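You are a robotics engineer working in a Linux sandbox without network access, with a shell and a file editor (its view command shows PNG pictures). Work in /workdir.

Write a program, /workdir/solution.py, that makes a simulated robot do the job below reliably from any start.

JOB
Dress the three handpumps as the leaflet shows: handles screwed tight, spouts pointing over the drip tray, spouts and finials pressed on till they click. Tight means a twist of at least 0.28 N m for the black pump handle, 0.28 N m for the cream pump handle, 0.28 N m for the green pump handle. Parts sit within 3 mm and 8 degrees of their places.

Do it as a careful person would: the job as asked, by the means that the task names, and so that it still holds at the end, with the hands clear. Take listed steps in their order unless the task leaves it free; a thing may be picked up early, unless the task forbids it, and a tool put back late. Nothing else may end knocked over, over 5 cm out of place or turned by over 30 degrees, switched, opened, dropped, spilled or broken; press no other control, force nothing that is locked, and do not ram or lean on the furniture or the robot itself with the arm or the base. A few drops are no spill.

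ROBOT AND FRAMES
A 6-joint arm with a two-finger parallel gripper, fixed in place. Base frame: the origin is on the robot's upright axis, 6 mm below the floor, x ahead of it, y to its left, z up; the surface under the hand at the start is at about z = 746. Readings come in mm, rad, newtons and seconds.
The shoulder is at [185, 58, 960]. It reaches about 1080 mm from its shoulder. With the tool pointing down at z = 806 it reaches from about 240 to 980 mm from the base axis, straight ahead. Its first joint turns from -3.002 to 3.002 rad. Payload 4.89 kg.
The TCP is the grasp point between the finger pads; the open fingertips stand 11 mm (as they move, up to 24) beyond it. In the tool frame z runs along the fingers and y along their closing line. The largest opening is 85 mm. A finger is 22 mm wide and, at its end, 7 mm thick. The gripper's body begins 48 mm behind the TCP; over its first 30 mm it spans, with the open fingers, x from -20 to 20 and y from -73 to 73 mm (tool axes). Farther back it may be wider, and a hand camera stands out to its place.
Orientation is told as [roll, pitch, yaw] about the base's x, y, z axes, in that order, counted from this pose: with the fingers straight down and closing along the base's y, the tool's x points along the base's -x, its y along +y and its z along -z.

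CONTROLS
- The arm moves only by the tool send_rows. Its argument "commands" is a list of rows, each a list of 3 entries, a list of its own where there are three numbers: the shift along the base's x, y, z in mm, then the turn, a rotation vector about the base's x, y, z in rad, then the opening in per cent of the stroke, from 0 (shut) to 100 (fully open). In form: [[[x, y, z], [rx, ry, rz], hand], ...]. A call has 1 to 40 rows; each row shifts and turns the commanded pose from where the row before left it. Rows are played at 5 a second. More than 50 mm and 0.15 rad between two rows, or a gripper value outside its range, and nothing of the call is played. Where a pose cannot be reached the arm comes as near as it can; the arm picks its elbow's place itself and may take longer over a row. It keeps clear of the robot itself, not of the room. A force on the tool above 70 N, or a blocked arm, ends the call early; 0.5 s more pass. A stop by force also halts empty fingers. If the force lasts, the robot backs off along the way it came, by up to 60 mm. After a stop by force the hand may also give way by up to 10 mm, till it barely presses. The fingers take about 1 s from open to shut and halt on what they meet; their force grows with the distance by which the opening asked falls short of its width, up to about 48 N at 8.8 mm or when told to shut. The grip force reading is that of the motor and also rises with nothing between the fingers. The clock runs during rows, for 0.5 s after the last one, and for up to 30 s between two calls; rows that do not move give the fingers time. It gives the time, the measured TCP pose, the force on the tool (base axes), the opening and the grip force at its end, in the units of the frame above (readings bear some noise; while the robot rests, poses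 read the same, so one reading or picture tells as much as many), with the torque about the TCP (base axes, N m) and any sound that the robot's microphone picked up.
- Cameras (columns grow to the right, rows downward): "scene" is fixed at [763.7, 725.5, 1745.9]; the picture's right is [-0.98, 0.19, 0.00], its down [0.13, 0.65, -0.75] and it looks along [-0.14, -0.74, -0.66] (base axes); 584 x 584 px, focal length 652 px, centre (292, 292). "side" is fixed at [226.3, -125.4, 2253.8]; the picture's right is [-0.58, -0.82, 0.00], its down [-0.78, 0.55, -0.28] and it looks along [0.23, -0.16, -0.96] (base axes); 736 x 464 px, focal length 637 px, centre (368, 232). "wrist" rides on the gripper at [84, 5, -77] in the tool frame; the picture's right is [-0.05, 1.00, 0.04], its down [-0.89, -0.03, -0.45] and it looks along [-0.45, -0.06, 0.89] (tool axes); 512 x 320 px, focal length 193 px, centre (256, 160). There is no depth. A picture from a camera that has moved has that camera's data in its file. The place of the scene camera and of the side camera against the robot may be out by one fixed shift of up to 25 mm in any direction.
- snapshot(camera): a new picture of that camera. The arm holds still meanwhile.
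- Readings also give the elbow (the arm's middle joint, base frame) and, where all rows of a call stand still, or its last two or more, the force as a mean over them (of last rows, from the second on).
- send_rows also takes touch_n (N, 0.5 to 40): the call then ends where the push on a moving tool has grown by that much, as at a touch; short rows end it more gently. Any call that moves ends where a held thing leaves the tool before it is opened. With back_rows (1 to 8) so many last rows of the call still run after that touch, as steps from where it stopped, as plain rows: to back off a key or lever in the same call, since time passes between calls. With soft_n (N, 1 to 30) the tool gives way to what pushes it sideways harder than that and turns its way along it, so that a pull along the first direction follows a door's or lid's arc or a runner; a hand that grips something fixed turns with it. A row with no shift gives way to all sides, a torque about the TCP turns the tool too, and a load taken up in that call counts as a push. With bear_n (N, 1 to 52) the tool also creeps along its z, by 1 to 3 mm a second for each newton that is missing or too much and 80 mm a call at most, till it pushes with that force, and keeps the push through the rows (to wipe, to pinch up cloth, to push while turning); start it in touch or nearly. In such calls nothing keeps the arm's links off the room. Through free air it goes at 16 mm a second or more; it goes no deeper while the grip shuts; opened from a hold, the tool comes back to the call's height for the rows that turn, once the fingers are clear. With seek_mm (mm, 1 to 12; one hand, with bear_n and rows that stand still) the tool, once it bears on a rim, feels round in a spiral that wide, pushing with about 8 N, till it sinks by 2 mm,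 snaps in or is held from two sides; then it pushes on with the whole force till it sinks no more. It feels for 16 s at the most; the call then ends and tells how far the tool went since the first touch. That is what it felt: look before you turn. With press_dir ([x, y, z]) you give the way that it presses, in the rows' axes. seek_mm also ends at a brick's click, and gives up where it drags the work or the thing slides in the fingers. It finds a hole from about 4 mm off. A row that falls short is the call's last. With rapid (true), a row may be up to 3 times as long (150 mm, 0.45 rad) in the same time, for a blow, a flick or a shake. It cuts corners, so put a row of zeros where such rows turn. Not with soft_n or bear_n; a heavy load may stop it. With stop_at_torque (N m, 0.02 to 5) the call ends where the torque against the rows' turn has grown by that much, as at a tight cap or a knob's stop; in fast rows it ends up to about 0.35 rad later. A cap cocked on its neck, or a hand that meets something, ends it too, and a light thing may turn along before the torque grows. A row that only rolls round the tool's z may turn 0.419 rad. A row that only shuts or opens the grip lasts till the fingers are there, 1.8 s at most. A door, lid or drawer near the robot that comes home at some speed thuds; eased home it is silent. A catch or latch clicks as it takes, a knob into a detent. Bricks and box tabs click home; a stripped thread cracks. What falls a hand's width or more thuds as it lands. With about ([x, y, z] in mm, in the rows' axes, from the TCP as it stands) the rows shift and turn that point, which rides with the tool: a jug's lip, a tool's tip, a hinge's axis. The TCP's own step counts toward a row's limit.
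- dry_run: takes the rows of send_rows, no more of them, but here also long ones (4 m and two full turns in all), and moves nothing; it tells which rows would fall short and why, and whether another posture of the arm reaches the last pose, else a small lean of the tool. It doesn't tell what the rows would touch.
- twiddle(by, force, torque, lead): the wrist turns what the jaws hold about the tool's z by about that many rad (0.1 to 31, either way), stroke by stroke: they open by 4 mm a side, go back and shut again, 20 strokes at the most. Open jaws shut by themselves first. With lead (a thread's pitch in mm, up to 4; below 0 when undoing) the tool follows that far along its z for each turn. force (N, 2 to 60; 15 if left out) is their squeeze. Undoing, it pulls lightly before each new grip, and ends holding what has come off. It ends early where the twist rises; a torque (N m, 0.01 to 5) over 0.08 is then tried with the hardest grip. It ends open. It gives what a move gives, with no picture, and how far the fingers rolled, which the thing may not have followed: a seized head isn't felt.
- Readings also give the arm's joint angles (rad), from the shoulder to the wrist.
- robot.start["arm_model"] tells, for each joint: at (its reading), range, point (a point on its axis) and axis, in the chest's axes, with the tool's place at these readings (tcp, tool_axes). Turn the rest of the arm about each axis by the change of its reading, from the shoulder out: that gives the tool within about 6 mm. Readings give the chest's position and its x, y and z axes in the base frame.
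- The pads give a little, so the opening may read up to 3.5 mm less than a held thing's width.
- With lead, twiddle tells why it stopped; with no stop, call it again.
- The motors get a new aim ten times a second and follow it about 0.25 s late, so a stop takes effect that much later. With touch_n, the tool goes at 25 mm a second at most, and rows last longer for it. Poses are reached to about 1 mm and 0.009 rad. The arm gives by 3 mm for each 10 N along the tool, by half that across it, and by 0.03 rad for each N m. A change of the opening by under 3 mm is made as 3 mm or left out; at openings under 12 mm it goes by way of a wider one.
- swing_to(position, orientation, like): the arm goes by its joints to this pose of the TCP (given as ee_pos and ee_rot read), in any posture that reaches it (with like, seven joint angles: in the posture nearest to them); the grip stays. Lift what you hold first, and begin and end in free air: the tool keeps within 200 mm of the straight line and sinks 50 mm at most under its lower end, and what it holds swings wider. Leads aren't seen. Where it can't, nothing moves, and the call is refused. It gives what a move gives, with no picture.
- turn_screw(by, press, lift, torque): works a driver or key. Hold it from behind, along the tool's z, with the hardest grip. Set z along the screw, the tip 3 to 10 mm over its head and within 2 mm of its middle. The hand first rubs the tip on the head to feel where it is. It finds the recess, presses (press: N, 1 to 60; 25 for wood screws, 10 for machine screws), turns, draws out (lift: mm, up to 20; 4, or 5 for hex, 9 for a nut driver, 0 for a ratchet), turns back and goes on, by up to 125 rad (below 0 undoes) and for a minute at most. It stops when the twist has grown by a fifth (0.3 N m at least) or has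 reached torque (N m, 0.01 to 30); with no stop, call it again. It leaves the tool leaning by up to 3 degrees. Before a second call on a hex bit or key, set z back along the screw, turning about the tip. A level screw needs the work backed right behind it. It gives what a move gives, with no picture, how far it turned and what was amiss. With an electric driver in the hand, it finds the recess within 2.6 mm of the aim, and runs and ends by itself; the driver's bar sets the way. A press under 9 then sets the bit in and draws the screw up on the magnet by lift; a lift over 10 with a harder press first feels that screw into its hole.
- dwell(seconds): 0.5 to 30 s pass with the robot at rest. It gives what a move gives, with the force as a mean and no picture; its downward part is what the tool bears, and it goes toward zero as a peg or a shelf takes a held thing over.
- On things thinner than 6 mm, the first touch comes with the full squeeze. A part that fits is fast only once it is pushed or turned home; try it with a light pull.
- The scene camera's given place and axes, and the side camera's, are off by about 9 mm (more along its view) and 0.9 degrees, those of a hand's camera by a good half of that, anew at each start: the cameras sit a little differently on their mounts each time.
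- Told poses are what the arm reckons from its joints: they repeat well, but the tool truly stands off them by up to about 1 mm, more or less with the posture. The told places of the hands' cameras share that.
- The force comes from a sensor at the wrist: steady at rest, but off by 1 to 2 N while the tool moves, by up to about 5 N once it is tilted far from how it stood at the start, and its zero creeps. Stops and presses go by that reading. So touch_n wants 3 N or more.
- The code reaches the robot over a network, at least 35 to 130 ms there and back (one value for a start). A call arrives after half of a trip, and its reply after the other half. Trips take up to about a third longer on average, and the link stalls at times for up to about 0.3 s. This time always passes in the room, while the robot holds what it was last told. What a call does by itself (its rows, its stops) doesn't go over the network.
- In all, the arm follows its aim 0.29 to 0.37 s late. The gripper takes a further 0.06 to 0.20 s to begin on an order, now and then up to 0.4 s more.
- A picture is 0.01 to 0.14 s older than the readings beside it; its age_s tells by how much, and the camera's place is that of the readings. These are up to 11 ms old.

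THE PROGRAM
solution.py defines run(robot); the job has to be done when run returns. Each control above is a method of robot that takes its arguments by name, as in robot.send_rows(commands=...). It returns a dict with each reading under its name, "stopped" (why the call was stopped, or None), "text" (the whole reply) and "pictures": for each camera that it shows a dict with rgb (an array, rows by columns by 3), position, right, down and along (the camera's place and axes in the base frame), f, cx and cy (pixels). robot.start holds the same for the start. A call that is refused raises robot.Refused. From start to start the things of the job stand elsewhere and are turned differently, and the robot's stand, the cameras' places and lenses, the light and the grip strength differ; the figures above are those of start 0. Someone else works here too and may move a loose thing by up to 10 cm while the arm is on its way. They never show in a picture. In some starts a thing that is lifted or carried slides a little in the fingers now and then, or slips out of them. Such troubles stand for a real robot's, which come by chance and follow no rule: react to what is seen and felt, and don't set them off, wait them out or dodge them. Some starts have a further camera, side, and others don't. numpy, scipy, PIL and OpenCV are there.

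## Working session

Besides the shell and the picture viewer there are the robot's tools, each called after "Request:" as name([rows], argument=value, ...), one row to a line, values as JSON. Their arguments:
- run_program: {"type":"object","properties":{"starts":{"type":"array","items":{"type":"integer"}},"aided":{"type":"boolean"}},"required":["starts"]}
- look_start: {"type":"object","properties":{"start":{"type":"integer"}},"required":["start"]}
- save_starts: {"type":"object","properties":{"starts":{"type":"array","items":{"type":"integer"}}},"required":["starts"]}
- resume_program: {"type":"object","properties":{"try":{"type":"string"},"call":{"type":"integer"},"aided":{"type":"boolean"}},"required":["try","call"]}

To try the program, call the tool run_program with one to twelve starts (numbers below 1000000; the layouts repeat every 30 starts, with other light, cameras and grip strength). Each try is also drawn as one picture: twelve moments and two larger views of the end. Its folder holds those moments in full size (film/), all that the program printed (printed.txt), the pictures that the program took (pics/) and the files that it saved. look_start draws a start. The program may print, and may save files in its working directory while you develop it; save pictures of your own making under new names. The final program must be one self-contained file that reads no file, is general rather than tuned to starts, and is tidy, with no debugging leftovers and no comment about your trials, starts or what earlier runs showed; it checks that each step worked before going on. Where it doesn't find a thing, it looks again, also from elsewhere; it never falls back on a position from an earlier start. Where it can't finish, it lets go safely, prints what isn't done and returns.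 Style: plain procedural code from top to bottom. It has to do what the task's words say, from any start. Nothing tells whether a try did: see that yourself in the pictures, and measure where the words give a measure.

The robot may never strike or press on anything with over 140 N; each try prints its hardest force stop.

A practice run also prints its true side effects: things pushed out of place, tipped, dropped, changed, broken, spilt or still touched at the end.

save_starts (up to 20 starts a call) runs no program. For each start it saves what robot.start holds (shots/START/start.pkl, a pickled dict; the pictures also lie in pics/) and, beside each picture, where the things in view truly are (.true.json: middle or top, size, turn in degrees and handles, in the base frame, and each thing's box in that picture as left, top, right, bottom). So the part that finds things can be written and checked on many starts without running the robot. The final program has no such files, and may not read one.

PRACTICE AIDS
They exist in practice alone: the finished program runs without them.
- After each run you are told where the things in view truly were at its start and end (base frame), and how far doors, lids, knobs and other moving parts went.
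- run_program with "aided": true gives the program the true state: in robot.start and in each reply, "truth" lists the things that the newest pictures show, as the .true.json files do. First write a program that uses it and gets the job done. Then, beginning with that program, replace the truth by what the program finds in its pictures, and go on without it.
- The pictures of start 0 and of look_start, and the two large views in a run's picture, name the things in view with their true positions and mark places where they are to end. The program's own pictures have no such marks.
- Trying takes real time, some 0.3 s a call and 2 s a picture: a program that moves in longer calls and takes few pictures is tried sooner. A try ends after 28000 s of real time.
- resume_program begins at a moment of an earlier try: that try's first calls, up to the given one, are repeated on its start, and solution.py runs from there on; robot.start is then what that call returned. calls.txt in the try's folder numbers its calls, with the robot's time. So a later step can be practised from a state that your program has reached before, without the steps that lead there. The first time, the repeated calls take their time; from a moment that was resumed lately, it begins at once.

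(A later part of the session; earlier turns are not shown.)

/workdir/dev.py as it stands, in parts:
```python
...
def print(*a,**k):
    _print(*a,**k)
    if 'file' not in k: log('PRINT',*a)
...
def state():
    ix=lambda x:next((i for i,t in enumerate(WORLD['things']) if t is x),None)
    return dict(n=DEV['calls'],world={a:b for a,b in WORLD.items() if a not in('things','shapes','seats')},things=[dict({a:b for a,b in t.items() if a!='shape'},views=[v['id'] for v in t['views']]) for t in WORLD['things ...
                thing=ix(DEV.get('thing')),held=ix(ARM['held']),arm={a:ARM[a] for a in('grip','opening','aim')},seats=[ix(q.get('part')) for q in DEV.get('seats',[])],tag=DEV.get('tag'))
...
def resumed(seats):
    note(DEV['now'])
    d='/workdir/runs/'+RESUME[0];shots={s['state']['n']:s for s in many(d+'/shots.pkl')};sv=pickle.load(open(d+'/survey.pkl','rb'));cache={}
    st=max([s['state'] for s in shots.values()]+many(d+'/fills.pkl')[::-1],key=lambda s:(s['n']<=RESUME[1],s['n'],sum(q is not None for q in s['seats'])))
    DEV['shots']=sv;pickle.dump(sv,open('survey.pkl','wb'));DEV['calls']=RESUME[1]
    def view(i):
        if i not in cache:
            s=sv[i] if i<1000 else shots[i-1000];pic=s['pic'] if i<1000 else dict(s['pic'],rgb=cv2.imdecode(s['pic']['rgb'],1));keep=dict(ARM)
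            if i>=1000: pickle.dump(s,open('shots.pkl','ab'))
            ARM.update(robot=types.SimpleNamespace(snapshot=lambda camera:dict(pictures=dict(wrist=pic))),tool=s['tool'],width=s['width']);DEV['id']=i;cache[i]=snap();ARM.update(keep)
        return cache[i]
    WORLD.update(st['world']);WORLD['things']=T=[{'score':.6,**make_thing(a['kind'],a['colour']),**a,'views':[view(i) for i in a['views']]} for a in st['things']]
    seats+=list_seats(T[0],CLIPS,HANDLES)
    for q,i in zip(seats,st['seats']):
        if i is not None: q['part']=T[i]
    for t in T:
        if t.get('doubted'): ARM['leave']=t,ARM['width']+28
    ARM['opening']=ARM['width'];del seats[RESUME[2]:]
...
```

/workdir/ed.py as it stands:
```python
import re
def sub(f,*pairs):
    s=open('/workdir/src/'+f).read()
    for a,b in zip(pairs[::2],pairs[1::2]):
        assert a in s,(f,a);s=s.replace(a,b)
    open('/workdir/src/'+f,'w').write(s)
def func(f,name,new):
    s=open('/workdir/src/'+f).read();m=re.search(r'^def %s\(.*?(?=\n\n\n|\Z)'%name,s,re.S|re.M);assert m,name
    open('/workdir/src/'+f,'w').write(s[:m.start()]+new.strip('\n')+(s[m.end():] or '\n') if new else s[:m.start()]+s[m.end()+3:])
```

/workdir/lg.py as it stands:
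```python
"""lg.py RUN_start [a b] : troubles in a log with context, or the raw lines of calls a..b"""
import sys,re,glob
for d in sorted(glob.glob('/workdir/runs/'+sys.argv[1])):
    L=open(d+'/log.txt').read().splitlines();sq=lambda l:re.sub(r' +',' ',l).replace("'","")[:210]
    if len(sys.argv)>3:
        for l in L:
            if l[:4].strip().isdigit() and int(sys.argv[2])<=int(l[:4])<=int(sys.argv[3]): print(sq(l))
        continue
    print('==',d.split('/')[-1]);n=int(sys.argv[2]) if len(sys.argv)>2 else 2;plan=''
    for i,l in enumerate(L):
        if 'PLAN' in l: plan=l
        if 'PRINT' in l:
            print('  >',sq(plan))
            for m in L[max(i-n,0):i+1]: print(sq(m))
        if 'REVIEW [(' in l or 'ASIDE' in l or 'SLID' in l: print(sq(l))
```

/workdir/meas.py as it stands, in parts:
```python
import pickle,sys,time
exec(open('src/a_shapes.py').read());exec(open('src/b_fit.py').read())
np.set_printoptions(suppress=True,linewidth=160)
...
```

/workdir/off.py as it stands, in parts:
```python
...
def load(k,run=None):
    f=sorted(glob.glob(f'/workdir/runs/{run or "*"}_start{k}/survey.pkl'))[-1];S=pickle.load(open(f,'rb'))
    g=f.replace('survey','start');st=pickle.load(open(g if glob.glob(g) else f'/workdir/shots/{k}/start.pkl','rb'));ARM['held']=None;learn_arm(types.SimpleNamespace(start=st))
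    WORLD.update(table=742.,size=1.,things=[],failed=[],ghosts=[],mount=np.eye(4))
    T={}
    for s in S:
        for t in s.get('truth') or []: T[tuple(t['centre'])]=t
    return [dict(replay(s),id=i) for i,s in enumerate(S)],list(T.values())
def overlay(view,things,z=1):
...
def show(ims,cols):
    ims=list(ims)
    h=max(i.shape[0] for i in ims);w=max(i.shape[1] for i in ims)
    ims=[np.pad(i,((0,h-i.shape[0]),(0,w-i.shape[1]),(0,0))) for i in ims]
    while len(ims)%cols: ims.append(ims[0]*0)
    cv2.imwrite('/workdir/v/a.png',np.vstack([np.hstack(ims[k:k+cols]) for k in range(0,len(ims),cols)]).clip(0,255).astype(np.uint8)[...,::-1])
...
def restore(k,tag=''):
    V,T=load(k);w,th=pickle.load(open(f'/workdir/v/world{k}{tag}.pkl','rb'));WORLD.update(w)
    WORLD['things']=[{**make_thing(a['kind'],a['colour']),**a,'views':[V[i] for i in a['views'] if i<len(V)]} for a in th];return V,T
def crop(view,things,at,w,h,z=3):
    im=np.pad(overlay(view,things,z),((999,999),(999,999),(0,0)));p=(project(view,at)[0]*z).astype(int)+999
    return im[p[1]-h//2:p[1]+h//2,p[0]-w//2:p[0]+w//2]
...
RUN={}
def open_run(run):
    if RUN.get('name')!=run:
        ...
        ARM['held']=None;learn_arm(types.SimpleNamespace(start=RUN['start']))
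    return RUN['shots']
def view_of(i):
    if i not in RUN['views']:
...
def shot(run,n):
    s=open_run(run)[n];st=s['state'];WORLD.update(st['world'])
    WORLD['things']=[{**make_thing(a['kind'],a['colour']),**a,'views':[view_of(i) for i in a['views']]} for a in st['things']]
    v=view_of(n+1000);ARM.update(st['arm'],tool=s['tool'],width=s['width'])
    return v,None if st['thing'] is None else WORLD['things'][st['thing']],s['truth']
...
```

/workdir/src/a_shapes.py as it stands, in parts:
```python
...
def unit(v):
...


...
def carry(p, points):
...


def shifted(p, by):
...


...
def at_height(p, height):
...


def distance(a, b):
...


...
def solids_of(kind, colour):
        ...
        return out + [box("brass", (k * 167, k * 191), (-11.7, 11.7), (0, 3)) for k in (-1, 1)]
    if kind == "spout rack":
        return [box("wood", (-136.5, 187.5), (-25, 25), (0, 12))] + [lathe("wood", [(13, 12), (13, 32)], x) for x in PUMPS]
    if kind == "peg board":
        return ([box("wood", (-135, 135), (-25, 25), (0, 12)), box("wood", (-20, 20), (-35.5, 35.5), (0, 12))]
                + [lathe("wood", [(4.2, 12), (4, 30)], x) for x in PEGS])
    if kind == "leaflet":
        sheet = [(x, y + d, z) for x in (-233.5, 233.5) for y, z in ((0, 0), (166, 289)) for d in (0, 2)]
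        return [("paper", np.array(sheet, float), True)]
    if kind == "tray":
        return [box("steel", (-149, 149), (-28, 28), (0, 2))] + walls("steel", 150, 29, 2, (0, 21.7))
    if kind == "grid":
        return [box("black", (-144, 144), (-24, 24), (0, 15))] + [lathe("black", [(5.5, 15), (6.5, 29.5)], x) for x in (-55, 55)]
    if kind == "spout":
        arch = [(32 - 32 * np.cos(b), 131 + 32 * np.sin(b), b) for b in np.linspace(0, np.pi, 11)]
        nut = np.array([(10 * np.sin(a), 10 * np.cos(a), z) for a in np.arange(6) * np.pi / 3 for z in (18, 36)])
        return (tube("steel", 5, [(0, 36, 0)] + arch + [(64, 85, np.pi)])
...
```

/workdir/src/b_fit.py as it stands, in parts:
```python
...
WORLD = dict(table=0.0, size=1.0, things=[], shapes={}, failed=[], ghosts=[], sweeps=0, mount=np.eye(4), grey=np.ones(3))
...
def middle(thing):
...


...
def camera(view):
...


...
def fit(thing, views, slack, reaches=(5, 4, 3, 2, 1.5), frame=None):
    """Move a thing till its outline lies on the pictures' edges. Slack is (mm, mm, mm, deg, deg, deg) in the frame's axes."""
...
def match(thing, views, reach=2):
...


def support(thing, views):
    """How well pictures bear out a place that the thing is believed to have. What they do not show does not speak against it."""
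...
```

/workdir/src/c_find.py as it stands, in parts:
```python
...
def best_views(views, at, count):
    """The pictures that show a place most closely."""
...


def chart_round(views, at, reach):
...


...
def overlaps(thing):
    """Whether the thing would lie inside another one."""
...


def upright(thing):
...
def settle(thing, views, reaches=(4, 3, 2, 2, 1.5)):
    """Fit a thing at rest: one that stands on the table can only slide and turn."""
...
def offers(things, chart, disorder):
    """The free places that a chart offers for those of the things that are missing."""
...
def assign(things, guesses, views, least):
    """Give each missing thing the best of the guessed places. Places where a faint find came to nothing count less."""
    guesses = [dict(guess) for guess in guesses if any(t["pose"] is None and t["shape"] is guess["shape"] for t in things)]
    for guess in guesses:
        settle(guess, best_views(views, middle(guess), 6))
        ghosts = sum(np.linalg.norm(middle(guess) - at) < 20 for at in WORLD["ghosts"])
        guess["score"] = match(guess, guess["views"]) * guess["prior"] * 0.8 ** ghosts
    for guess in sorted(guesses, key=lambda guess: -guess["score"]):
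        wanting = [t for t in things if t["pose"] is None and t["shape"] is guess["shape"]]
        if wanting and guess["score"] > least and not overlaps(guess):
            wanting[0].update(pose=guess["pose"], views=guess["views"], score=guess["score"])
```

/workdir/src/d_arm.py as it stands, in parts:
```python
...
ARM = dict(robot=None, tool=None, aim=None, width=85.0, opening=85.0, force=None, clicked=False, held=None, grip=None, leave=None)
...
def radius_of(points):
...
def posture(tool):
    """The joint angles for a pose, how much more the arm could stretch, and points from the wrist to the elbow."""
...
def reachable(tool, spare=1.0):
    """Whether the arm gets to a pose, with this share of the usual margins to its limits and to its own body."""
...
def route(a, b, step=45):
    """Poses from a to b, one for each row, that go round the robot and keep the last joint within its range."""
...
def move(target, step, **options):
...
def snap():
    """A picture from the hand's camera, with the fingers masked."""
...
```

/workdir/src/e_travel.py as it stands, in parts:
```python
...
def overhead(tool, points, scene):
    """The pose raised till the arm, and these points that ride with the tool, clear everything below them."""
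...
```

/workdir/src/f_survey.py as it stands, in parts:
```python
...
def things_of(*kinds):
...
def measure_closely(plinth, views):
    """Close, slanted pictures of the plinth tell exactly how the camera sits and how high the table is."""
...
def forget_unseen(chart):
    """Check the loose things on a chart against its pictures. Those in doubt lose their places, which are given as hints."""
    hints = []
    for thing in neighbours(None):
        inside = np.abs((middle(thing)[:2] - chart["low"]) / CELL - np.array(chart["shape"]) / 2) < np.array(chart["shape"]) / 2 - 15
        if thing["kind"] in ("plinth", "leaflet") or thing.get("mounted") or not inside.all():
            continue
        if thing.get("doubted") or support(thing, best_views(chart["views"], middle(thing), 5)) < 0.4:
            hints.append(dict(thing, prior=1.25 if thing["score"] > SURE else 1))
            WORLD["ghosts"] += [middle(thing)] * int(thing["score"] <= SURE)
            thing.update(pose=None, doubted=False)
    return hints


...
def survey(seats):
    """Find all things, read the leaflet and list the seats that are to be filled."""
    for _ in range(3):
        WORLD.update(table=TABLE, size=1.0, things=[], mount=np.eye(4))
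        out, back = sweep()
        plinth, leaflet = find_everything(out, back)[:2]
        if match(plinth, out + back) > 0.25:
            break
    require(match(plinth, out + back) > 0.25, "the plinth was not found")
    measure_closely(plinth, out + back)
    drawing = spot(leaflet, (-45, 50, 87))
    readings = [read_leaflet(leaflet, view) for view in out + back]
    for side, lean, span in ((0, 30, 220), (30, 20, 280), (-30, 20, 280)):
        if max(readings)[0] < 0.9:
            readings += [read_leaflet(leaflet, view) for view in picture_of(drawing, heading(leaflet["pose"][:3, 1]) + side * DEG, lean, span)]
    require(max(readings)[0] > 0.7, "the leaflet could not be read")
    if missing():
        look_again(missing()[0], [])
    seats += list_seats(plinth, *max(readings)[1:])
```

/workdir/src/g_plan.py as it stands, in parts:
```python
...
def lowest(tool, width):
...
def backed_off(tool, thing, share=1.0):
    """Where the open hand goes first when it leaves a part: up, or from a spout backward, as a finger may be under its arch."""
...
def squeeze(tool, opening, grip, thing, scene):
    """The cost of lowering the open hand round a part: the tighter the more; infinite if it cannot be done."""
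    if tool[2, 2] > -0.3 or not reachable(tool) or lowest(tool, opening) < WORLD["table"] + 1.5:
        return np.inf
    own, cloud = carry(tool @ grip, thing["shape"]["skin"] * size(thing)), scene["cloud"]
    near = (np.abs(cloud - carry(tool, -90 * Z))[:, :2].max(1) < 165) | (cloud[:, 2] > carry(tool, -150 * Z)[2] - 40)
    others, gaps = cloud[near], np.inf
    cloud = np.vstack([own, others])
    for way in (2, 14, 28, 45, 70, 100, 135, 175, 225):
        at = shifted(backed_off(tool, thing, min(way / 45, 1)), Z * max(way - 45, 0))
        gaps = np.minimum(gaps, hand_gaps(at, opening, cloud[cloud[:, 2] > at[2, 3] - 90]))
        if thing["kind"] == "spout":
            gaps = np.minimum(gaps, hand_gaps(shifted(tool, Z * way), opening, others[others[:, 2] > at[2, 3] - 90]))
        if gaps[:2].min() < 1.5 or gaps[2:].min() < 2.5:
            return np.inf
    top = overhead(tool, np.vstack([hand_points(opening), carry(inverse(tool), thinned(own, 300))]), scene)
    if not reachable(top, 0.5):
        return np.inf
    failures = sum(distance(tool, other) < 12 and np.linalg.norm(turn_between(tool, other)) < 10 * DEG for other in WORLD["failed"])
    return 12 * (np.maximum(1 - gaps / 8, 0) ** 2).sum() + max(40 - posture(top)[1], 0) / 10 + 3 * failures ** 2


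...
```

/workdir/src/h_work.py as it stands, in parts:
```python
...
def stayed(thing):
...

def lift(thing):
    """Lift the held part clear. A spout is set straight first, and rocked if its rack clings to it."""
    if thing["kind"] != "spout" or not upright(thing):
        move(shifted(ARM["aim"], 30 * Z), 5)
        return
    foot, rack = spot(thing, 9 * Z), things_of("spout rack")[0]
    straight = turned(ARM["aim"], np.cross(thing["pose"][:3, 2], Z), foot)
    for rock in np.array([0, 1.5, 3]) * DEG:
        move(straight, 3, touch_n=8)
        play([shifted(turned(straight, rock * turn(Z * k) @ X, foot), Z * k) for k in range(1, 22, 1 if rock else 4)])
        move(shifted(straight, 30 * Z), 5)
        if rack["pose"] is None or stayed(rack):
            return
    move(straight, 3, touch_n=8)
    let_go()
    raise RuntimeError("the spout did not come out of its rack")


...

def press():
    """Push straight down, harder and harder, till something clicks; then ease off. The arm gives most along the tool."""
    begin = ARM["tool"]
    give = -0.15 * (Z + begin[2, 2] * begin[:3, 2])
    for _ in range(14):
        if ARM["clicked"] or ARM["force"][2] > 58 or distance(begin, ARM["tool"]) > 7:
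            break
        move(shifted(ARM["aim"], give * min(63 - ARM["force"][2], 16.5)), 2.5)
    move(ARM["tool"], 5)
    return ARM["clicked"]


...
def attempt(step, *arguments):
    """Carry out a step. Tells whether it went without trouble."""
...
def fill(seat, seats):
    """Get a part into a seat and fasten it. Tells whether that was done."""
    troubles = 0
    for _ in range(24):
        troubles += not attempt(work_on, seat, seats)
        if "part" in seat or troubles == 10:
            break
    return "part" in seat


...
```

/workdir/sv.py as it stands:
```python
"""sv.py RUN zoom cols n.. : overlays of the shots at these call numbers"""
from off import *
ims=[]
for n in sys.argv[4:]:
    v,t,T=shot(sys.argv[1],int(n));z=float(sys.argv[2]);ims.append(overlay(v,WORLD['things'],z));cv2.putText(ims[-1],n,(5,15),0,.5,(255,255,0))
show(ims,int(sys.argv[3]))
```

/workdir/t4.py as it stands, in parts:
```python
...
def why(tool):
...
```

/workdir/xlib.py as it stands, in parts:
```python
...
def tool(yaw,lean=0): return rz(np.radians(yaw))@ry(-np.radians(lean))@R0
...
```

Request:
resume_program(try="020_start0", call=119, aided=true)

```text
start 0: the program ran to its end; ended at 865 s after 202 calls; force stops 0; side effects: none; picture: runs/022_start0/film.png
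truly, at the start (base frame, mm): drip tray middle [467.0, -302.0, 756.0], turned 40.0 degrees; drip grid middle [458.0, -592.0, 760.0], turned -41.0 degrees; pillar collar middle [632.0, -89.0, 753.0], turned -122.0 degrees; red pump clip middle [231.0, -382.0, 781.0], turned 67.0 degrees; handle ferrule middle [662.0, 51.0, 759.0], turned 115.0 degrees; pillar collar middle [522.0, -86.0, 753.0], turned -132.0 degrees; blue pump clip middle [184.0, -548.0, 781.0], turned -93.0 degrees; handle ferrule middle [830.0, -344.0, 759.0], turned -92.0 degrees; pillar collar middle [1009.0, -313.0, 753.0], turned -149.0 degrees; yellow pump clip middle [338.0, -672.0, 781.0], turned 63.0 degrees; handle ferrule middle [756.0, -273.0, 759.0], turned -44.0 degrees; black pump handle middle [670.0, -136.0, 761.0], turned 157.0 degrees; brass finial middle [315.0, -320.0, 760.0], turned -7.0 degrees; swan neck spout middle [165.0, -645.0, 840.0], turned -127.0 degrees; cream pump handle middle [670.0, 21.0, 761.0], turned -79.0 degrees; brass finial middle [805.0, -232.0, 760.0], turned 100.0 degrees
truly, at the end (base frame, mm): drip tray middle [625.0, -447.0, 762.0], turned -130.0 degrees; drip grid middle [626.0, -448.0, 770.0], turned 50.0 degrees; pillar collar middle [632.0, -89.0, 753.0], turned -122.0 degrees; red pump clip middle [231.0, -382.0, 781.0], turned 67.0 degrees; handle ferrule middle [662.0, 51.0, 759.0], turned 115.0 degrees; pillar collar middle [522.0, -86.0, 753.0], turned -132.0 degrees; blue pump clip middle [184.0, -548.0, 781.0], turned -93.0 degrees; handle ferrule middle [830.0, -344.0, 759.0], turned -92.0 degrees; pillar collar middle [1009.0, -313.0, 753.0], turned -149.0 degrees; yellow pump clip middle [339.0, -670.0, 781.0], turned 68.0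 degrees; handle ferrule middle [756.0, -273.0, 759.0], turned -44.0 degrees; black pump handle middle [670.0, -136.0, 761.0], turned 157.0 degrees; brass finial middle [315.0, -320.0, 760.0], turned -7.0 degrees; swan neck spout middle [666.0, -347.0, 856.0], turned -131.0 degrees; cream pump handle middle [670.0, 21.0, 761.0], turned -79.0 degrees; brass finial middle [805.0, -232.0, 760.0], turned 100.0 degrees
Trouble: no such part lies where the hand can take it.
Trouble: no such part lies where the hand can take it.
Trouble: the fingers did not close on the spout.
Trouble: the fingers did not close on the spout.
Trouble: the spout did not come out of its rack.
Trouble: no such part lies where the hand can take it.
Trouble: no such part lies where the hand can take it.
Trouble: no such part lies where the hand can take it.
Trouble: no such part lies where the hand can take it.
Trouble: no such part lies where the hand can take it.
Trouble: no such part lies where the hand can take it.
Trouble: no such part lies where the hand can take it.
Trouble: no such part lies where the hand can take it.
Trouble: no such part lies where the hand can take it.
Trouble: no such part lies where the hand can take it.
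Not done: spout.
plinth [ 536.7 -373.3  746.5] yaw -130.1 s 0.953 real 595
```

```bash
cd /workdir && grep -E "PLAN|REVIEW|PRINT|FILL|INSERTED|SLID|check|snap" runs/022_start0/log.txt | sed 's/  */ /g' | cut -c1-170 | head -70; cat v/o1.txt v/o2.txt | cut -c1-330
```

```text
 119 0.0 FILL tray (0, 120.8, 4)
 160 368.1 REVIEW [('spout', [658.0, -656.0, 758.0], 0.43)]
 160 368.1 PLAN False
 160 368.1 PRINT Trouble: no such part lies where the hand can take it.
 160 368.1 FILL grid (0, 120.8, 6)
 160 368.1 PLAN False
 160 368.1 PRINT Trouble: no such part lies where the hand can take it.
 160 368.1 FILL spout (-110, 55, 30.5)
 160 368.1 PLAN spout seat c8 24/25 hold (0, 0, 38) open 28/26 r 790 cpu 5
 162 404.6 check spout moved(tool) [ 0. 0.2 -0.1] [-0.3 0.1 -0.3] edge 0.62 paint 0.90 
 165 412.6 check spout moved(tool) [-0. -0. -0.1] [ 0. -0. -0.1] edge 0.52 paint 0.75 
 167 419.6 PRINT Trouble: the fingers did not close on the spout.
 167 419.6 FILL spout (0, 55, 30.5)
 176 439.1 REVIEW []
 176 439.1 PLAN spout seat c9 24/25 hold (0, 0, 38) open 28/26 r 791 cpu 7
 178 453.3 check spout moved(tool) [ 0. 0.3 -0.8] [-0.4 0.1 -0.4] edge 0.68 paint 0.94 
 181 461.3 check spout moved(tool) [-0. -0. -0.3] [ 0.1 -0.1 0.1] edge 0.51 paint 0.76 
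 185 470.4 PRINT Trouble: the fingers did not close on the spout.
 194 489.3 REVIEW []
 194 489.3 PLAN spout seat c10 24/25 hold (0, 0, 38) open 28/26 r 793 cpu 6
 196 502.4 check spout moved(tool) [-0.5 0.1 -0.8] [-0.2 -0. -0.8] edge 0.70 paint 0.84 
 200 511.5 check spout moved(tool) [-0.2 -0. -0.5] [ 0. 0.1 -0.2] edge 0.74 paint 0.68 
 218 544.5 PRINT Trouble: the spout did not come out of its rack.
 225 560.3 REVIEW []
 225 560.3 PLAN spout seat c12 24/25 hold (0, 0, 38) open 28/26 r 792 cpu 8
 227 576.2 check spout moved(tool) [-0.2 0. -0.6] [-0.1 -0. -0.5] edge 0.73 paint 0.87 
 230 584.2 check spout moved(tool) [-0. 0.2 -0.2] [-0.2 0.1 -0.1] edge 0.76 paint 0.78 
 249 611.1 INSERTED spout [-0.3 -0.3 1.8] [-0.3 0.3 -0.2]
 255 618.6 . (3, array([ 0.7, -0.6, -4.5])) p [574.8, -405.8, 837.5] F [-20.5, 21.2, 49.0] T [0.39, 0.0, -0.07] w 9.5 snap 
 259 624.1 FILL spout (110, 55, 30.5)
 259 624.1 PLAN False
 259 624.1 PRINT Trouble: no such part lies where the hand can take it.
 266 642.2 REVIEW [('spout', [680.0, -630.0, 759.0], 0.49)]
 266 642.2 PLAN False
 266 642.2 PRINT Trouble: no such part lies where the hand can take it.
 272 666.3 REVIEW []
 272 666.3 PLAN False
 272 666.3 PRINT Trouble: no such part lies where the hand can take it.
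 278 689.9 REVIEW []
 278 689.9 PLAN False
 278 689.9 PRINT Trouble: no such part lies where the hand can take it.
 284 713.1 REVIEW []
 284 713.1 PLAN False
 284 713.1 PRINT Trouble: no such part lies where the hand can take it.
 290 738.0 REVIEW []
 290 738.0 PLAN False
 290 738.0 PRINT Trouble: no such part lies where the hand can take it.
 296 762.5 REVIEW []
 296 762.5 PLAN False
 296 762.5 PRINT Trouble: no such part lies where the hand can take it.
 302 787.5 REVIEW []
 302 787.5 PLAN False
 302 787.5 PRINT Trouble: no such part lies where the hand can take it.
 308 812.6 REVIEW []
 308 812.6 PLAN False
 308 812.6 PRINT Trouble: no such part lies where the hand can take it.
 314 836.3 REVIEW []
 314 836.3 PLAN False
 314 836.3 PRINT Trouble: no such part lies where the hand can take it.
 321 865.4 PRINT Not done: spout.
0 81s 
10 87s ferrule c29 58-/58- z21
11 94s ASIDE(collar) collar c4 24/24 z5 | ferrule c12 12/12 z21 | ASIDE(handle) green handle c10 28/28 z110 | finial c18 45-/45- z8
12 128s ASIDE(tray) ferrule c0 0/0 z14 | ASIDE(tray) green handle c31 0/1 z168
15 102s ASIDE(tray) black handle c3 12-/1 z126 | spout c12 39/39 z38 NOFLIGHT
19 134s ASIDE(tray) ferrule c6 0/0 z14 | ASIDE(tray) black handle c9 19/24 z126 | spout c12 39/39 z38 NOFLIGHT | ASIDE(collar) collar c1 12-/12- z5
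22 100s ASIDE(tray) cream handle c7 28-/27- z110
1 88s ASIDE(tray) black handle c0 0/12 z110
2 92s ASIDE(handle) black handle c7 33/30 z110 | ASIDE(handle) green handle c7 15/15 z110
7 76s cream handle c20 28-/63 z90
8 71s ASIDE(handle) green handle c2 12/12 z110
9 92s ASIDE(tray) finial c7 33/33 z8 | ASIDE(tray) finial c21 45-/45- z8 | ASIDE(tray) cream handle c5 0/10 z65 | collar c14 51-/51- z5
13 74s ASIDE(tray) black handle c0 0/8 z110 | ASIDE(collar) collar c0 0/0 z5 | ASIDE(collar) cream handle c0 0/13 z110 | ASIDE(clip) red clip c12 33/33 z9
14 95s spout c11 39/39 z38 NOFLIGHT | blue clip c10 33-/33- z52 | cream handle c21 24-/63 z65 | ASIDE(handle) green handle c5 24/24 z90 | finial c10 33/33 z8
16 112s ASIDE(tray) finial c1 12/12 z8
17 78s ASIDE(tray) cream handle c0 0/10 z110
18 82s ASIDE(collar) collar c0 0/0 z5
20 89s 
21 106s spout c11 39/39 z38 NOFLIGHT | ASIDE(handle) green handle c3 24/25 z110
24 70s 
```

```bash
cd /workdir && export OMP_NUM_THREADS=1 OPENBLAS_NUM_THREADS=1; python3 lg.py 022_start0 119 123 | cut -c1-170;  python3 lg.py 022_start0 163 169 | cut -c1-170; python3 lg.py 022_start0 201 210 | cut -c1-170; python3 lg.py 022_start0 244 259 | cut -c1-170; python3 sv.py 022_start0 1.5 2 124 128 165 206
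```

```text
 119 0.0 FILL tray (0, 120.8, 4)
 120 277.2 . (2, array([0., 0., 0.])) p [219.8, -685.9, 845.7] F [-0.6, 0.8, -0.2] T [-0.11, -0.07, -0.09] w 28.1 
 121 279.1 . (6, array([-15.3, 11.9, 40.6])) p [204.4, -674.2, 885.9] F [0.1, 0.2, -0.5] T [-0.05, 0.0, -0.06] w 28.1 
 122 280.3 . (3, array([ 0. , 0. , 73.5])) p [204.8, -674.2, 960.1] F [0.2, 0.8, -0.5] T [-0.14, 0.01, -0.09] w 28.1 
 123 285.6 . (23, array([ 26. , -50.8, 79.7])) p [230.0, -725.4, 1039.1] F [0.5, 0.7, 0.0] T [-0.12, 0.07, -0.03] w 85.1 
 163 411.5 . (31, array([ 14.4, -11.2, -138.2])) {touch_n: 6} p [305.0, -749.8, 820.9] F [0.2, 0.4, 0.0] T [-0.07, 0.04, -0.04] w 27.5 
 164 412.6 . (2, array([ 1. , -1.1, 1.2])) {touch_n: 6} p [305.7, -750.9, 821.8] F [0.0, 0.6, -0.2] T [-0.1, 0.01, -0.06] w 27.5 
 165 412.6 check spout moved(tool) [-0. -0. -0.1] [ 0. -0. -0.1] edge 0.52 paint 0.75 
 166 413.7 . (2, array([ 0.2, -0.1, 0.4])) {touch_n: 6} p [305.7, -750.8, 823.0] F [0.1, 0.8, -0.2] T [-0.12, 0.0, -0.07] w 27.5 
 167 419.6 . (2, array([0., 0., 0.])) p [307.1, -750.5, 823.0] F [1.4, 2.3, 0.5] T [0.01, -0.07, -0.04] w 18.0 
 167 419.6 PRINT Trouble: the fingers did not close on the spout.
 167 419.6 FILL spout (0, 55, 30.5)
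 168 421.0 . (2, array([0., 0., 0.])) p [306.1, -751.0, 822.9] F [0.4, 0.2, 0.1] T [-0.03, 0.06, -0.04] w 27.5 
 169 422.9 . (6, array([-14.7, 10.9, 41.1])) p [291.5, -739.9, 863.8] F [0.2, 0.0, -0.2] T [-0.04, 0.02, -0.06] w 27.5 
 201 512.6 . (2, array([-0.1, -0.2, 0.5])) {touch_n: 6} p [303.4, -754.3, 823.0] F [1.1, 0.6, 0.0] T [-0.11, 0.14, -0.09] w 27.2 
 202 513.7 . (2, array([-0.9, -0.7, 0.3])) {touch_n: 6} p [302.1, -755.3, 824.1] F [0.7, 0.0, 0.1] T [0.0, 0.08, -0.03] w 27.2 
 203 515.5 . (2, array([0., 0., 0.])) p [302.2, -755.0, 824.1] F [1.0, 2.3, -0.4] T [-0.02, 0.02, -0.06] w 9.5 
 204 516.6 . (2, array([-1. , 1.1, -0.1])) {touch_n: 8} p [301.6, -754.3, 824.2] F [1.3, 2.0, -0.2] T [0.0, 0.07, -0.08] w 9.5 
 205 518.4 . (6, array([ 0., 0., 21.])) p [301.5, -754.5, 844.7] F [0.2, 0.8, -1.6] T [-0.12, -0.02, -0.07] w 9.5 
 206 519.7 . (3, array([0., 0., 9.])) p [301.6, -754.4, 853.2] F [0.4, 0.7, -1.4] T [-0.09, 0.04, -0.09] w 9.5 
 207 519.7 stayed spout rack moved(tool) [0. 0. 0.] [0. 0. 0.] edge 0.20 paint 0.72 
 208 522.8 . (12, array([ 0., 0., -30.])) {touch_n: 8} p [301.4, -754.8, 824.1] F [0.7, 0.6, -0.4] T [-0.09, 0.1, -0.07] w 9.5 
 209 527.6 . (21, array([ 1.2, 0.8, 21. ])) p [302.4, -753.3, 845.1] F [1.1, 0.1, -1.7] T [-0.04, 0.13, -0.05] w 9.5 
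 210 528.9 . (3, array([-1.2, -0.8, 9. ])) p [301.2, -754.1, 854.2] F [0.3, 0.6, -1.3] T [-0.08, 0.03, -0.07] w 9.5 
 244 603.5 . (2, array([-0.3, 0.2, 0. ])) {touch_n: 5} p [575.2, -405.5, 862.5] F [-0.3, 0.3, -0.8] T [-0.03, 0.0, -0.03] w 9.5 
 245 606.2 . (14, array([ 0. , 0. , -32.4])) {touch_n: 4} p [574.6, -405.4, 840.4] F [-0.4, 0.2, 0.1] T [-0.02, 0.01, -0.03] w 9.5 stopped in row 11: the force on the too
 246 607.6 . (6, array([4.5, 5.4, 1. ])) {touch_n: 4} p [574.9, -404.6, 840.3] F [-0.9, -0.4, 0.0] T [-0.05, 0.03, -0.05] w 9.5 stopped in row 4: the force on the tool ch
 247 608.6 . (2, array([-0.3, -0.8, 0.1])) p [574.5, -405.0, 840.3] F [-3.4, -0.1, 0.1] T [-0.11, 0.19, -0.11] w 9.5 
 248 610.0 . (6, array([-4.5, -5.4, 1. ])) {touch_n: 4} p [573.7, -405.6, 840.2] F [-0.2, 1.8, -0.7] T [-0.02, -0.06, -0.04] w 9.5 stopped in row 4: the force on the tool
 249 611.1 . (2, array([0.9, 0.2, 0.2])) p [574.9, -405.3, 840.9] F [-1.2, 3.1, -1.2] T [0.02, 0.04, -0.07] w 9.5 
 249 611.1 INSERTED spout [-0.3 -0.3 1.8] [-0.3 0.3 -0.2]
 250 612.3 . (3, array([ 0.7, -0.6, -4.5])) p [574.8, -405.4, 840.2] F [-3.9, 5.8, 7.6] T [0.16, 0.07, -0.04] w 9.5 
 251 613.6 . (3, array([ 0.7, -0.6, -4.5])) p [574.9, -405.5, 840.1] F [-6.6, 9.5, 17.1] T [0.32, 0.19, -0.05] w 9.5 
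 252 614.8 . (3, array([ 0.7, -0.6, -4.5])) p [575.1, -405.5, 840.1] F [-10.0, 11.6, 25.7] T [0.33, 0.3, -0.07] w 9.5 
 253 616.1 . (3, array([ 0.7, -0.6, -4.5])) p [575.5, -405.8, 839.8] F [-11.1, 13.3, 35.6] T [0.41, 0.37, -0.08] w 9.5 
 254 617.3 . (3, array([ 0.7, -0.6, -4.5])) p [576.5, -406.6, 839.0] F [-12.2, 15.6, 43.4] T [0.39, 0.35, -0.06] w 9.5 
 255 618.6 . (3, array([ 0.7, -0.6, -4.5])) p [574.8, -405.8, 837.5] F [-20.5, 21.2, 49.0] T [0.39, 0.0, -0.07] w 9.5 snap 
 256 620.4 . (6, array([-4.1, 3.4, 24.1])) p [574.8, -405.8, 837.5] F [-2.6, 3.8, -1.8] T [-0.04, -0.06, -0.06] w 9.5 
 257 622.3 . (2, array([0., 0., 0.])) p [574.4, -405.6, 837.5] F [0.3, 0.7, 0.1] T [-0.08, 0.07, -0.09] w 25.2 
 258 624.1 . (6, array([-15. , 12.9, 40.4])) p [560.5, -393.8, 878.7] F [0.2, 0.1, -0.4] T [-0.07, 0.03, -0.07] w 25.2 
 259 624.1 stayed spout moved(tool) [0. 0. 0.] [0. 0. 0.] edge 0.80 paint 0.80 
 259 624.1 FILL spout (110, 55, 30.5)
 259 624.1 PLAN False
 259 624.1 PRINT Trouble: no such part lies where the hand can take it.Traceback (most recent call last):
  File "/workdir/sv.py", line 5, in <module>
    v,t,T=shot(sys.argv[1],int(n));z=float(sys.argv[2]);ims.append(overlay(v,WORLD['things'],z));cv2.putText(ims[-1],n,(5,15),0,.5,(255,255,0))
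          ~~~~^^^^^^^^^^^^^^^^^^^^
  File "/workdir/off.py", line 57, in shot
    s=open_run(run)[n];st=s['state'];WORLD.update(st['world'])
      ~~~~~~~~~~~~~^^^
KeyError: 206
```

View /workdir/v/a.png

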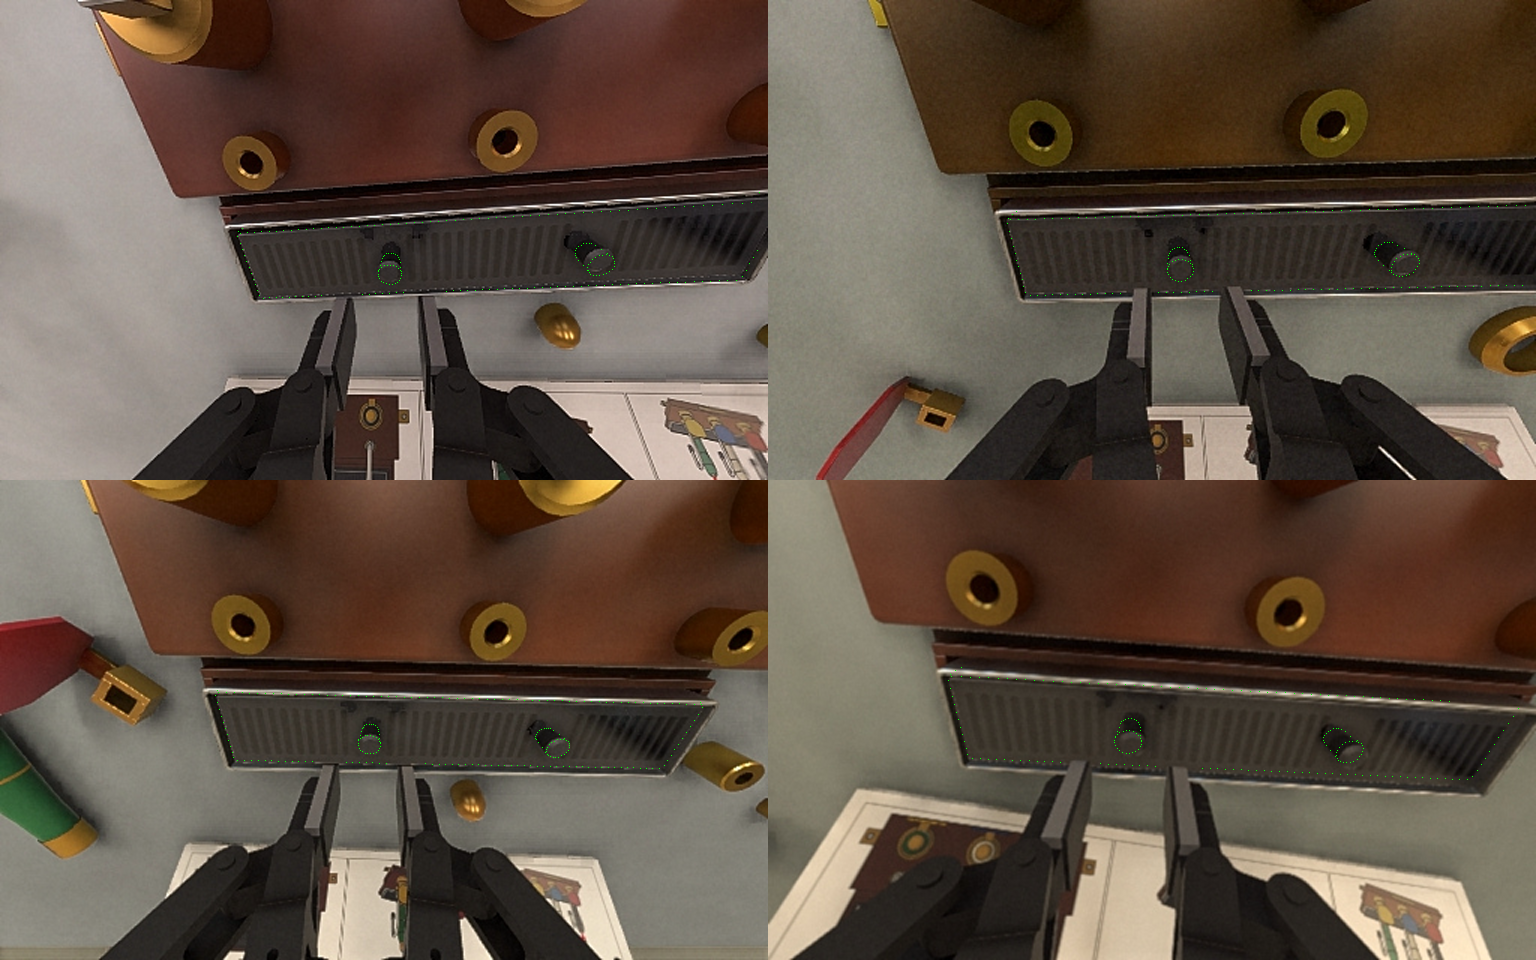

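```bash
cd /workdir && export OMP_NUM_THREADS=1 OPENBLAS_NUM_THREADS=1; cat > sv.py <<'E'
"""sv.py RUN zoom cols n.. : overlays of the shots nearest to these call numbers"""
from off import *
import os
os.system('rm -f v/a.png');ims=[]
for n in sys.argv[4:]:
    n=min(open_run(sys.argv[1]),key=lambda m:abs(m-int(n)-.1))
    v,t,T=shot(sys.argv[1],n);z=float(sys.argv[2]);ims.append(overlay(v,WORLD['things'],z));cv2.putText(ims[-1],str(n),(5,15),0,.5,(255,255,0))
show(ims,int(sys.argv[3]))
E
python3 - <<'E'
from ed import *
func('h_work.py','press','''
def press():
    """Push straight down, harder and harder and giving way sideways, till something clicks; then ease off."""
    begin = ARM["tool"]
    for _ in range(14):
        if ARM["clicked"] or ARM["force"][2] > 58 or distance(begin, ARM["tool"]) > 7:
            break
        move(shifted(ARM["aim"], [*(0.12 * ARM["force"][:2]), -min((63 - ARM["force"][2]) / 3.3, 5)]), 2.6)
    move(ARM["tool"], 5)
    return ARM["clicked"]
''')
sub('h_work.py','''        troubles += not attempt(work_on, seat, seats)
        if "part" in seat or troubles == 10:
            break
''','''        if "part" not in seat and troubles < 10:
            troubles += not attempt(work_on, seat, seats)
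''')
E
python3 sv.py 022_start0 1.5 2 124 128 165 207
```

```text
(no output)
```

View /workdir/v/a.png

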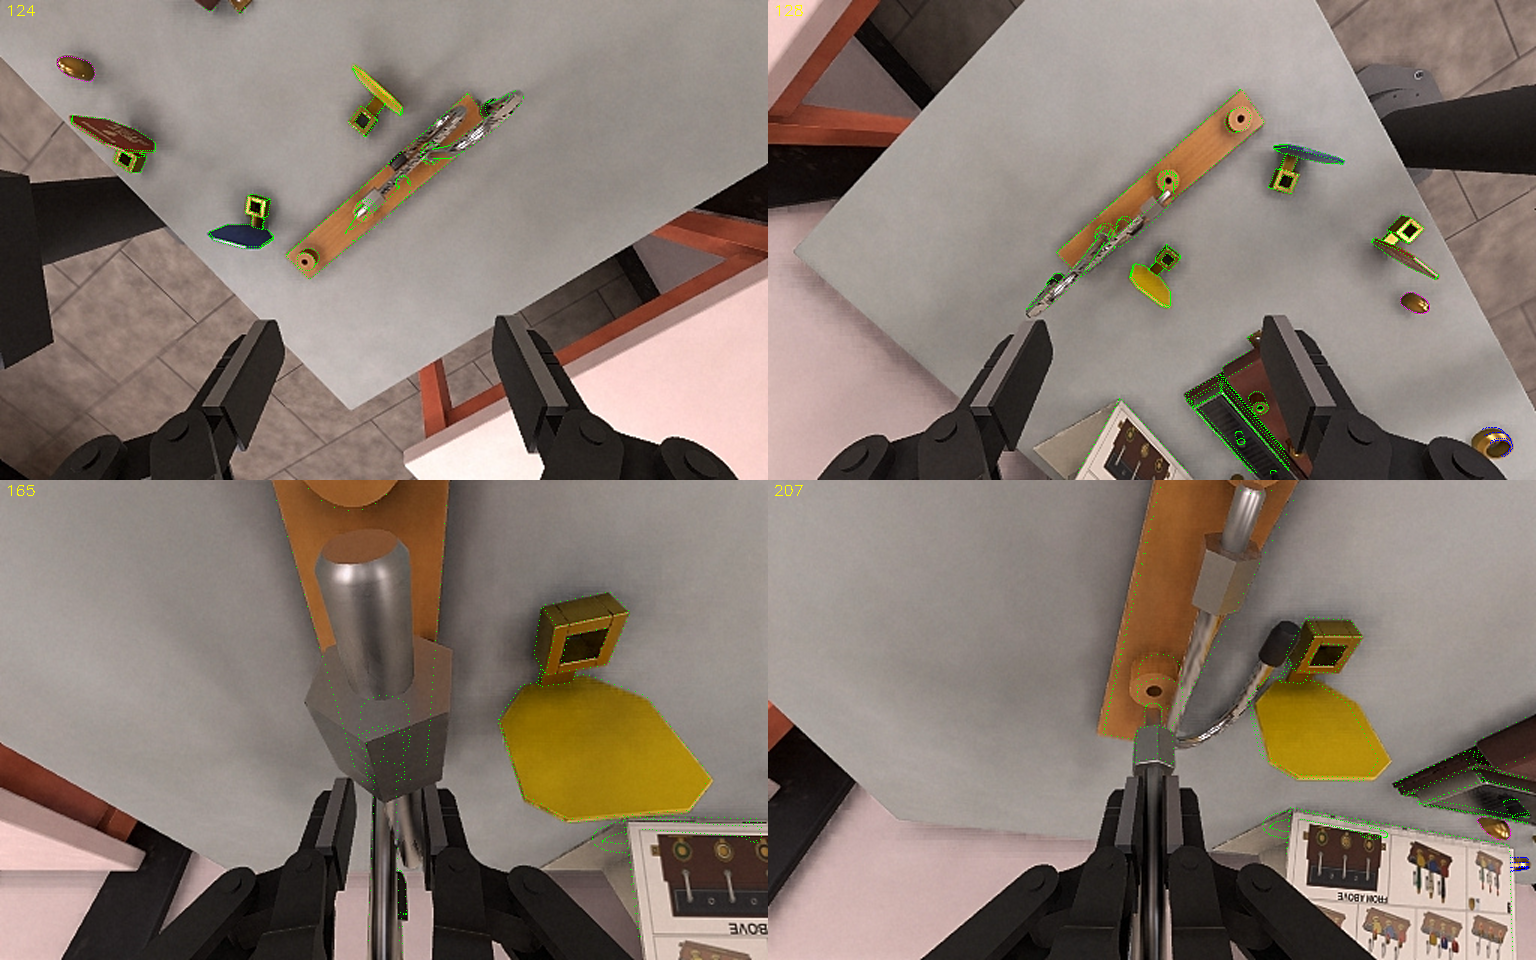

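```bash
cd /workdir && export OMP_NUM_THREADS=1 OPENBLAS_NUM_THREADS=1; python3 - <<'E'
from ed import *
sub('a_shapes.py','''        return [("paper", np.array(sheet, float), True)]''','''        stand = [(x, y, z) for x in (-228, 228) for y, z in ((3, 0), (166, 0), (166, 284))]
        return [("paper", np.array(sheet, float), True), ("paper", np.array(stand, float), False)]''')
sub('h_work.py','''        if rack["pose"] is None or stayed(rack):
            return
''','''        if rack["pose"] is None or lies_flat(rack):
            return
''','''def lift(thing):''','''def lies_flat(rack):
    """Whether the rack still lies on the table, though perhaps nudged."""
    view = snap()
    if support(rack, [view]) < 0.35:
        fit(rack, [view], (2, 2, 0, 0, 0, 1), (8, 7, 6, 5, 4, 3))
    return support(rack, [view]) > 0.3


def lift(thing):''')
E
cat v/o1.txt v/o2.txt | tail -12 | cut -c1-250; ls v/nofly*; cat > t.py <<'E'
from t4 import *
for f in sorted(glob.glob('v/nofly_*')):
    k=int(f.split('_')[1]);restore(k);a,b,pts,sc,WORLD['table']=pickle.load(open(f,'rb'))
    h=min(a[2,3],b[2,3]);P=route(at_height(a,h),at_height(b,h),32)
    print(f,posture(a)[0],posture(b)[0],radius_of(a[:3,3]).round(),radius_of(b[:3,3]).round(),[(int(why(overhead(p,pts,sc))[0]),float(why(overhead(p,pts,sc))[1])) for p in P[::4]])
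print(ARM['limits'])
E
python3 t.py
```

```text
7 76s cream handle c20 28-/63 z90
8 71s ASIDE(handle) green handle c2 12/12 z110
9 92s ASIDE(tray) finial c7 33/33 z8 | ASIDE(tray) finial c21 45-/45- z8 | ASIDE(tray) cream handle c5 0/10 z65 | collar c14 51-/51- z5
13 74s ASIDE(tray) black handle c0 0/8 z110 | ASIDE(collar) collar c0 0/0 z5 | ASIDE(collar) cream handle c0 0/13 z110 | ASIDE(clip) red clip c12 33/33 z9
14 95s spout c11 39/39 z38 NOFLIGHT | blue clip c10 33-/33- z52 | cream handle c21 24-/63 z65 | ASIDE(handle) green handle c5 24/24 z90 | finial c10 33/33 z8
16 112s ASIDE(tray) finial c1 12/12 z8
17 78s ASIDE(tray) cream handle c0 0/10 z110
18 82s ASIDE(collar) collar c0 0/0 z5
20 89s 
21 106s spout c11 39/39 z38 NOFLIGHT | ASIDE(handle) green handle c3 24/25 z110
24 70s 
25 77s ASIDE(tray) cream handle c1 12-/11- z110 | ASIDE(handle) green handle c7 33/43 z110
v/nofly_14_713.pkl
v/nofly_15_785.pkl
v/nofly_19_941.pkl
v/nofly_21_177.pkl
v/nofly_14_713.pkl [-1.07  0.67  1.56  1.98  0.93 -1.99] [-1.53  1.18  0.55  1.17  1.16 -2.54] 680.0 781.0 [(14, 0.69), (12, 0.73), (12, 0.6), (15, 0.24)]
v/nofly_15_785.pkl [-0.72  0.62  1.75  2.38  2.25  1.56] [-1.77  1.2   0.49  1.03  1.37 -2.85] 623.0 742.0 [(14, 0.68), (14, 0.85), (12, 0.83), (12, 0.64), (12, 0.48), (12, 0.35), (15, 0.11)]
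v/nofly_19_941.pkl [-0.55  0.76  1.4   2.01  2.23  1.81] [-1.72  1.22  0.45  1.08  1.2  -2.62] 690.0 779.0 [(14, 0.7), (14, 0.88), (12, 0.95), (12, 0.72), (12, 0.52), (12, 0.37), (15, -0.17)]
v/nofly_21_177.pkl [-1.05  0.61  1.69  2.04  0.93 -1.99] [-1.48  1.16  0.6   1.2   1.16 -2.53] 646.0 777.0 [(14, 0.69), (14, 0.75), (12, 0.64), (15, 0.35)]
[[-2.97  2.97]
 [-1.66  1.95]
 [ 0.03  2.86]
 [-1.15  4.76]
 [-2.97  2.97]
 [-3.05  3.05]]
```

```bash
cd /workdir && export OMP_NUM_THREADS=1 OPENBLAS_NUM_THREADS=1; pkill -f t4.py; python3 - <<'E'
from ed import *
sub('g_plan.py','''    if not reachable(top, 0.5):
''','''    over = at_height(backed_off(tool, thing), max(top[2, 3], tool[2, 3] + own[:, 2].max() + 25 - lowest(tool, opening)))
    if not reachable(top, 0.5) or not reachable(over, 0.5):
''')
sub('c_find.py','''    """Give each missing thing the best of the guessed places. Places where a faint find came to nothing count less."""''',
'''    """Give each missing thing the best of the guessed places.

    A place counts less if a faint find there came to nothing, or if it looked much the same when the thing still lay elsewhere.
    """''','''        guess["score"] = match(guess, guess["views"]) * guess["prior"] * 0.8 ** ghosts
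''','''        before = match(guess, best_views(WORLD["first views"], middle(guess), 5)) if "last" in guess and guess["prior"] <= 1 else 0
        guess["score"] = (match(guess, guess["views"]) - 0.6 * max(before - 0.12, 0)) * guess["prior"] * 0.8 ** ghosts
''')
sub('f_survey.py','''    measure_closely(plinth, out + back)
    drawing''','''    measure_closely(plinth, out + back)
    WORLD["first views"] = out + back
    drawing''','SURE else 1))','SURE else 1.05))')
E
sed -i "s/not in('things','shapes','seats')/not in('things','shapes','seats','first views')/" dev.py off.py
sed -i "s/^    seats+=list_seats(T\[0\],CLIPS,HANDLES)/    seats+=list_seats(T[0],CLIPS,HANDLES);WORLD['first views']=[view(i) for i in range(12)]/" dev.py
sed -i "s/^    v=view_of(n+1000);/    WORLD['first views']=[view_of(i) for i in range(12)];v=view_of(n+1000);/" off.py
cat > t7.py <<'E'
"""t7.py RUN:n1,n2,.. : ranking of guesses for a fallen spout"""
from off import *
import off
ims=[]
for a in sys.argv[1:]:
    run,ns=a.split(':');ns=eval(ns);v,t,T=shot(run,ns[0]);V=[view_of(1000+m) for m in ns];P=WORLD['things'][0]
    sp=[q for q in things_of('spout') if not q.get('mounted')]
    d=min(sp,key=lambda q:-1 if q['pose'] is None else 0 if not upright(q) else match(q,V));d['pose']=None;d['last']=0
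    at=np.mean([carry(camera(v),340*unit(Z-.15*Y)) for v in V],0);ch=chart_round(V,at,240);t0=time.time()
    G=offers([d],ch,1)+offers([d],ch,2);t1=time.time()
    for g in G:
        settle(g,best_views(V,middle(g),6));g['m']=match(g,g['views']);g['b']=match(g,best_views(WORLD['first views'],middle(g),5));g['score']=(g['m']-.6*max(g['b']-.12,0))*g['prior']
    G=[g for g in sorted(G,key=lambda g:-g['score']) if not overlaps(g)]
    print(a,len(G),'%.0f+%.0fs'%(t1-t0,time.time()-t1),' '.join('%.2f(%.2f/%.2f)%s'%(g['score'],g['m'],g['b'],middle(g).astype(int)) for g in G[:5]),flush=True)
    ims+=[crop(v,[G[0]],middle(G[0]),330,300,2.2) for v in V[:3]]
show(ims,3)
E
grep -n "85.1" runs/022_start0/log.txt | awk '{print $2}' | head -50 | tr '\n' ' '
python3 t7.py 022_start0:124,126,128 022_start0:124,126,128,130,132,134,136 020_start0:123,125,127 022_start0:262,264,266
```

```text
123 125 127 129 131 133 135 137 139 141 143 145 147 149 151 153 155 157 159 171 173 175 189 191 193 220 222 224 022_start0:124,126,128 242 15+10s 0.39(0.46/0.10)[ 295 -727  796] 0.39(0.46/0.10)[ 295 -727  796] 0.39(0.46/0.10)[ 295 -727  796] 0.39(0.46/0.10)[ 295 -727  796] 0.27(0.32/0.11)[ 282 -744  800]
022_start0:124,126,128,130,132,134,136 263 17+18s 0.41(0.49/0.09)[ 295 -727  796] 0.41(0.49/0.09)[ 295 -727  796] 0.41(0.48/0.09)[ 295 -727  796] 0.33(0.38/0.10)[ 294 -728  785] 0.27(0.31/0.10)[ 307 -711  809]
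020_start0:123,125,127 246 16+10s 0.40(0.47/0.11)[ 295 -727  797] 0.40(0.47/0.11)[ 295 -727  797] 0.40(0.47/0.11)[ 295 -727  797] 0.40(0.47/0.11)[ 295 -727  797] 0.31(0.36/0.10)[ 289 -723  796]
022_start0:262,264,266 259 17+14s 0.31(0.36/0.11)[ 585 -500  784] 0.30(0.36/0.08)[ 590 -493  783] 0.30(0.35/0.10)[ 586 -496  776] 0.30(0.35/0.09)[ 587 -495  776] 0.30(0.36/0.14)[ 582 -512  771]
```

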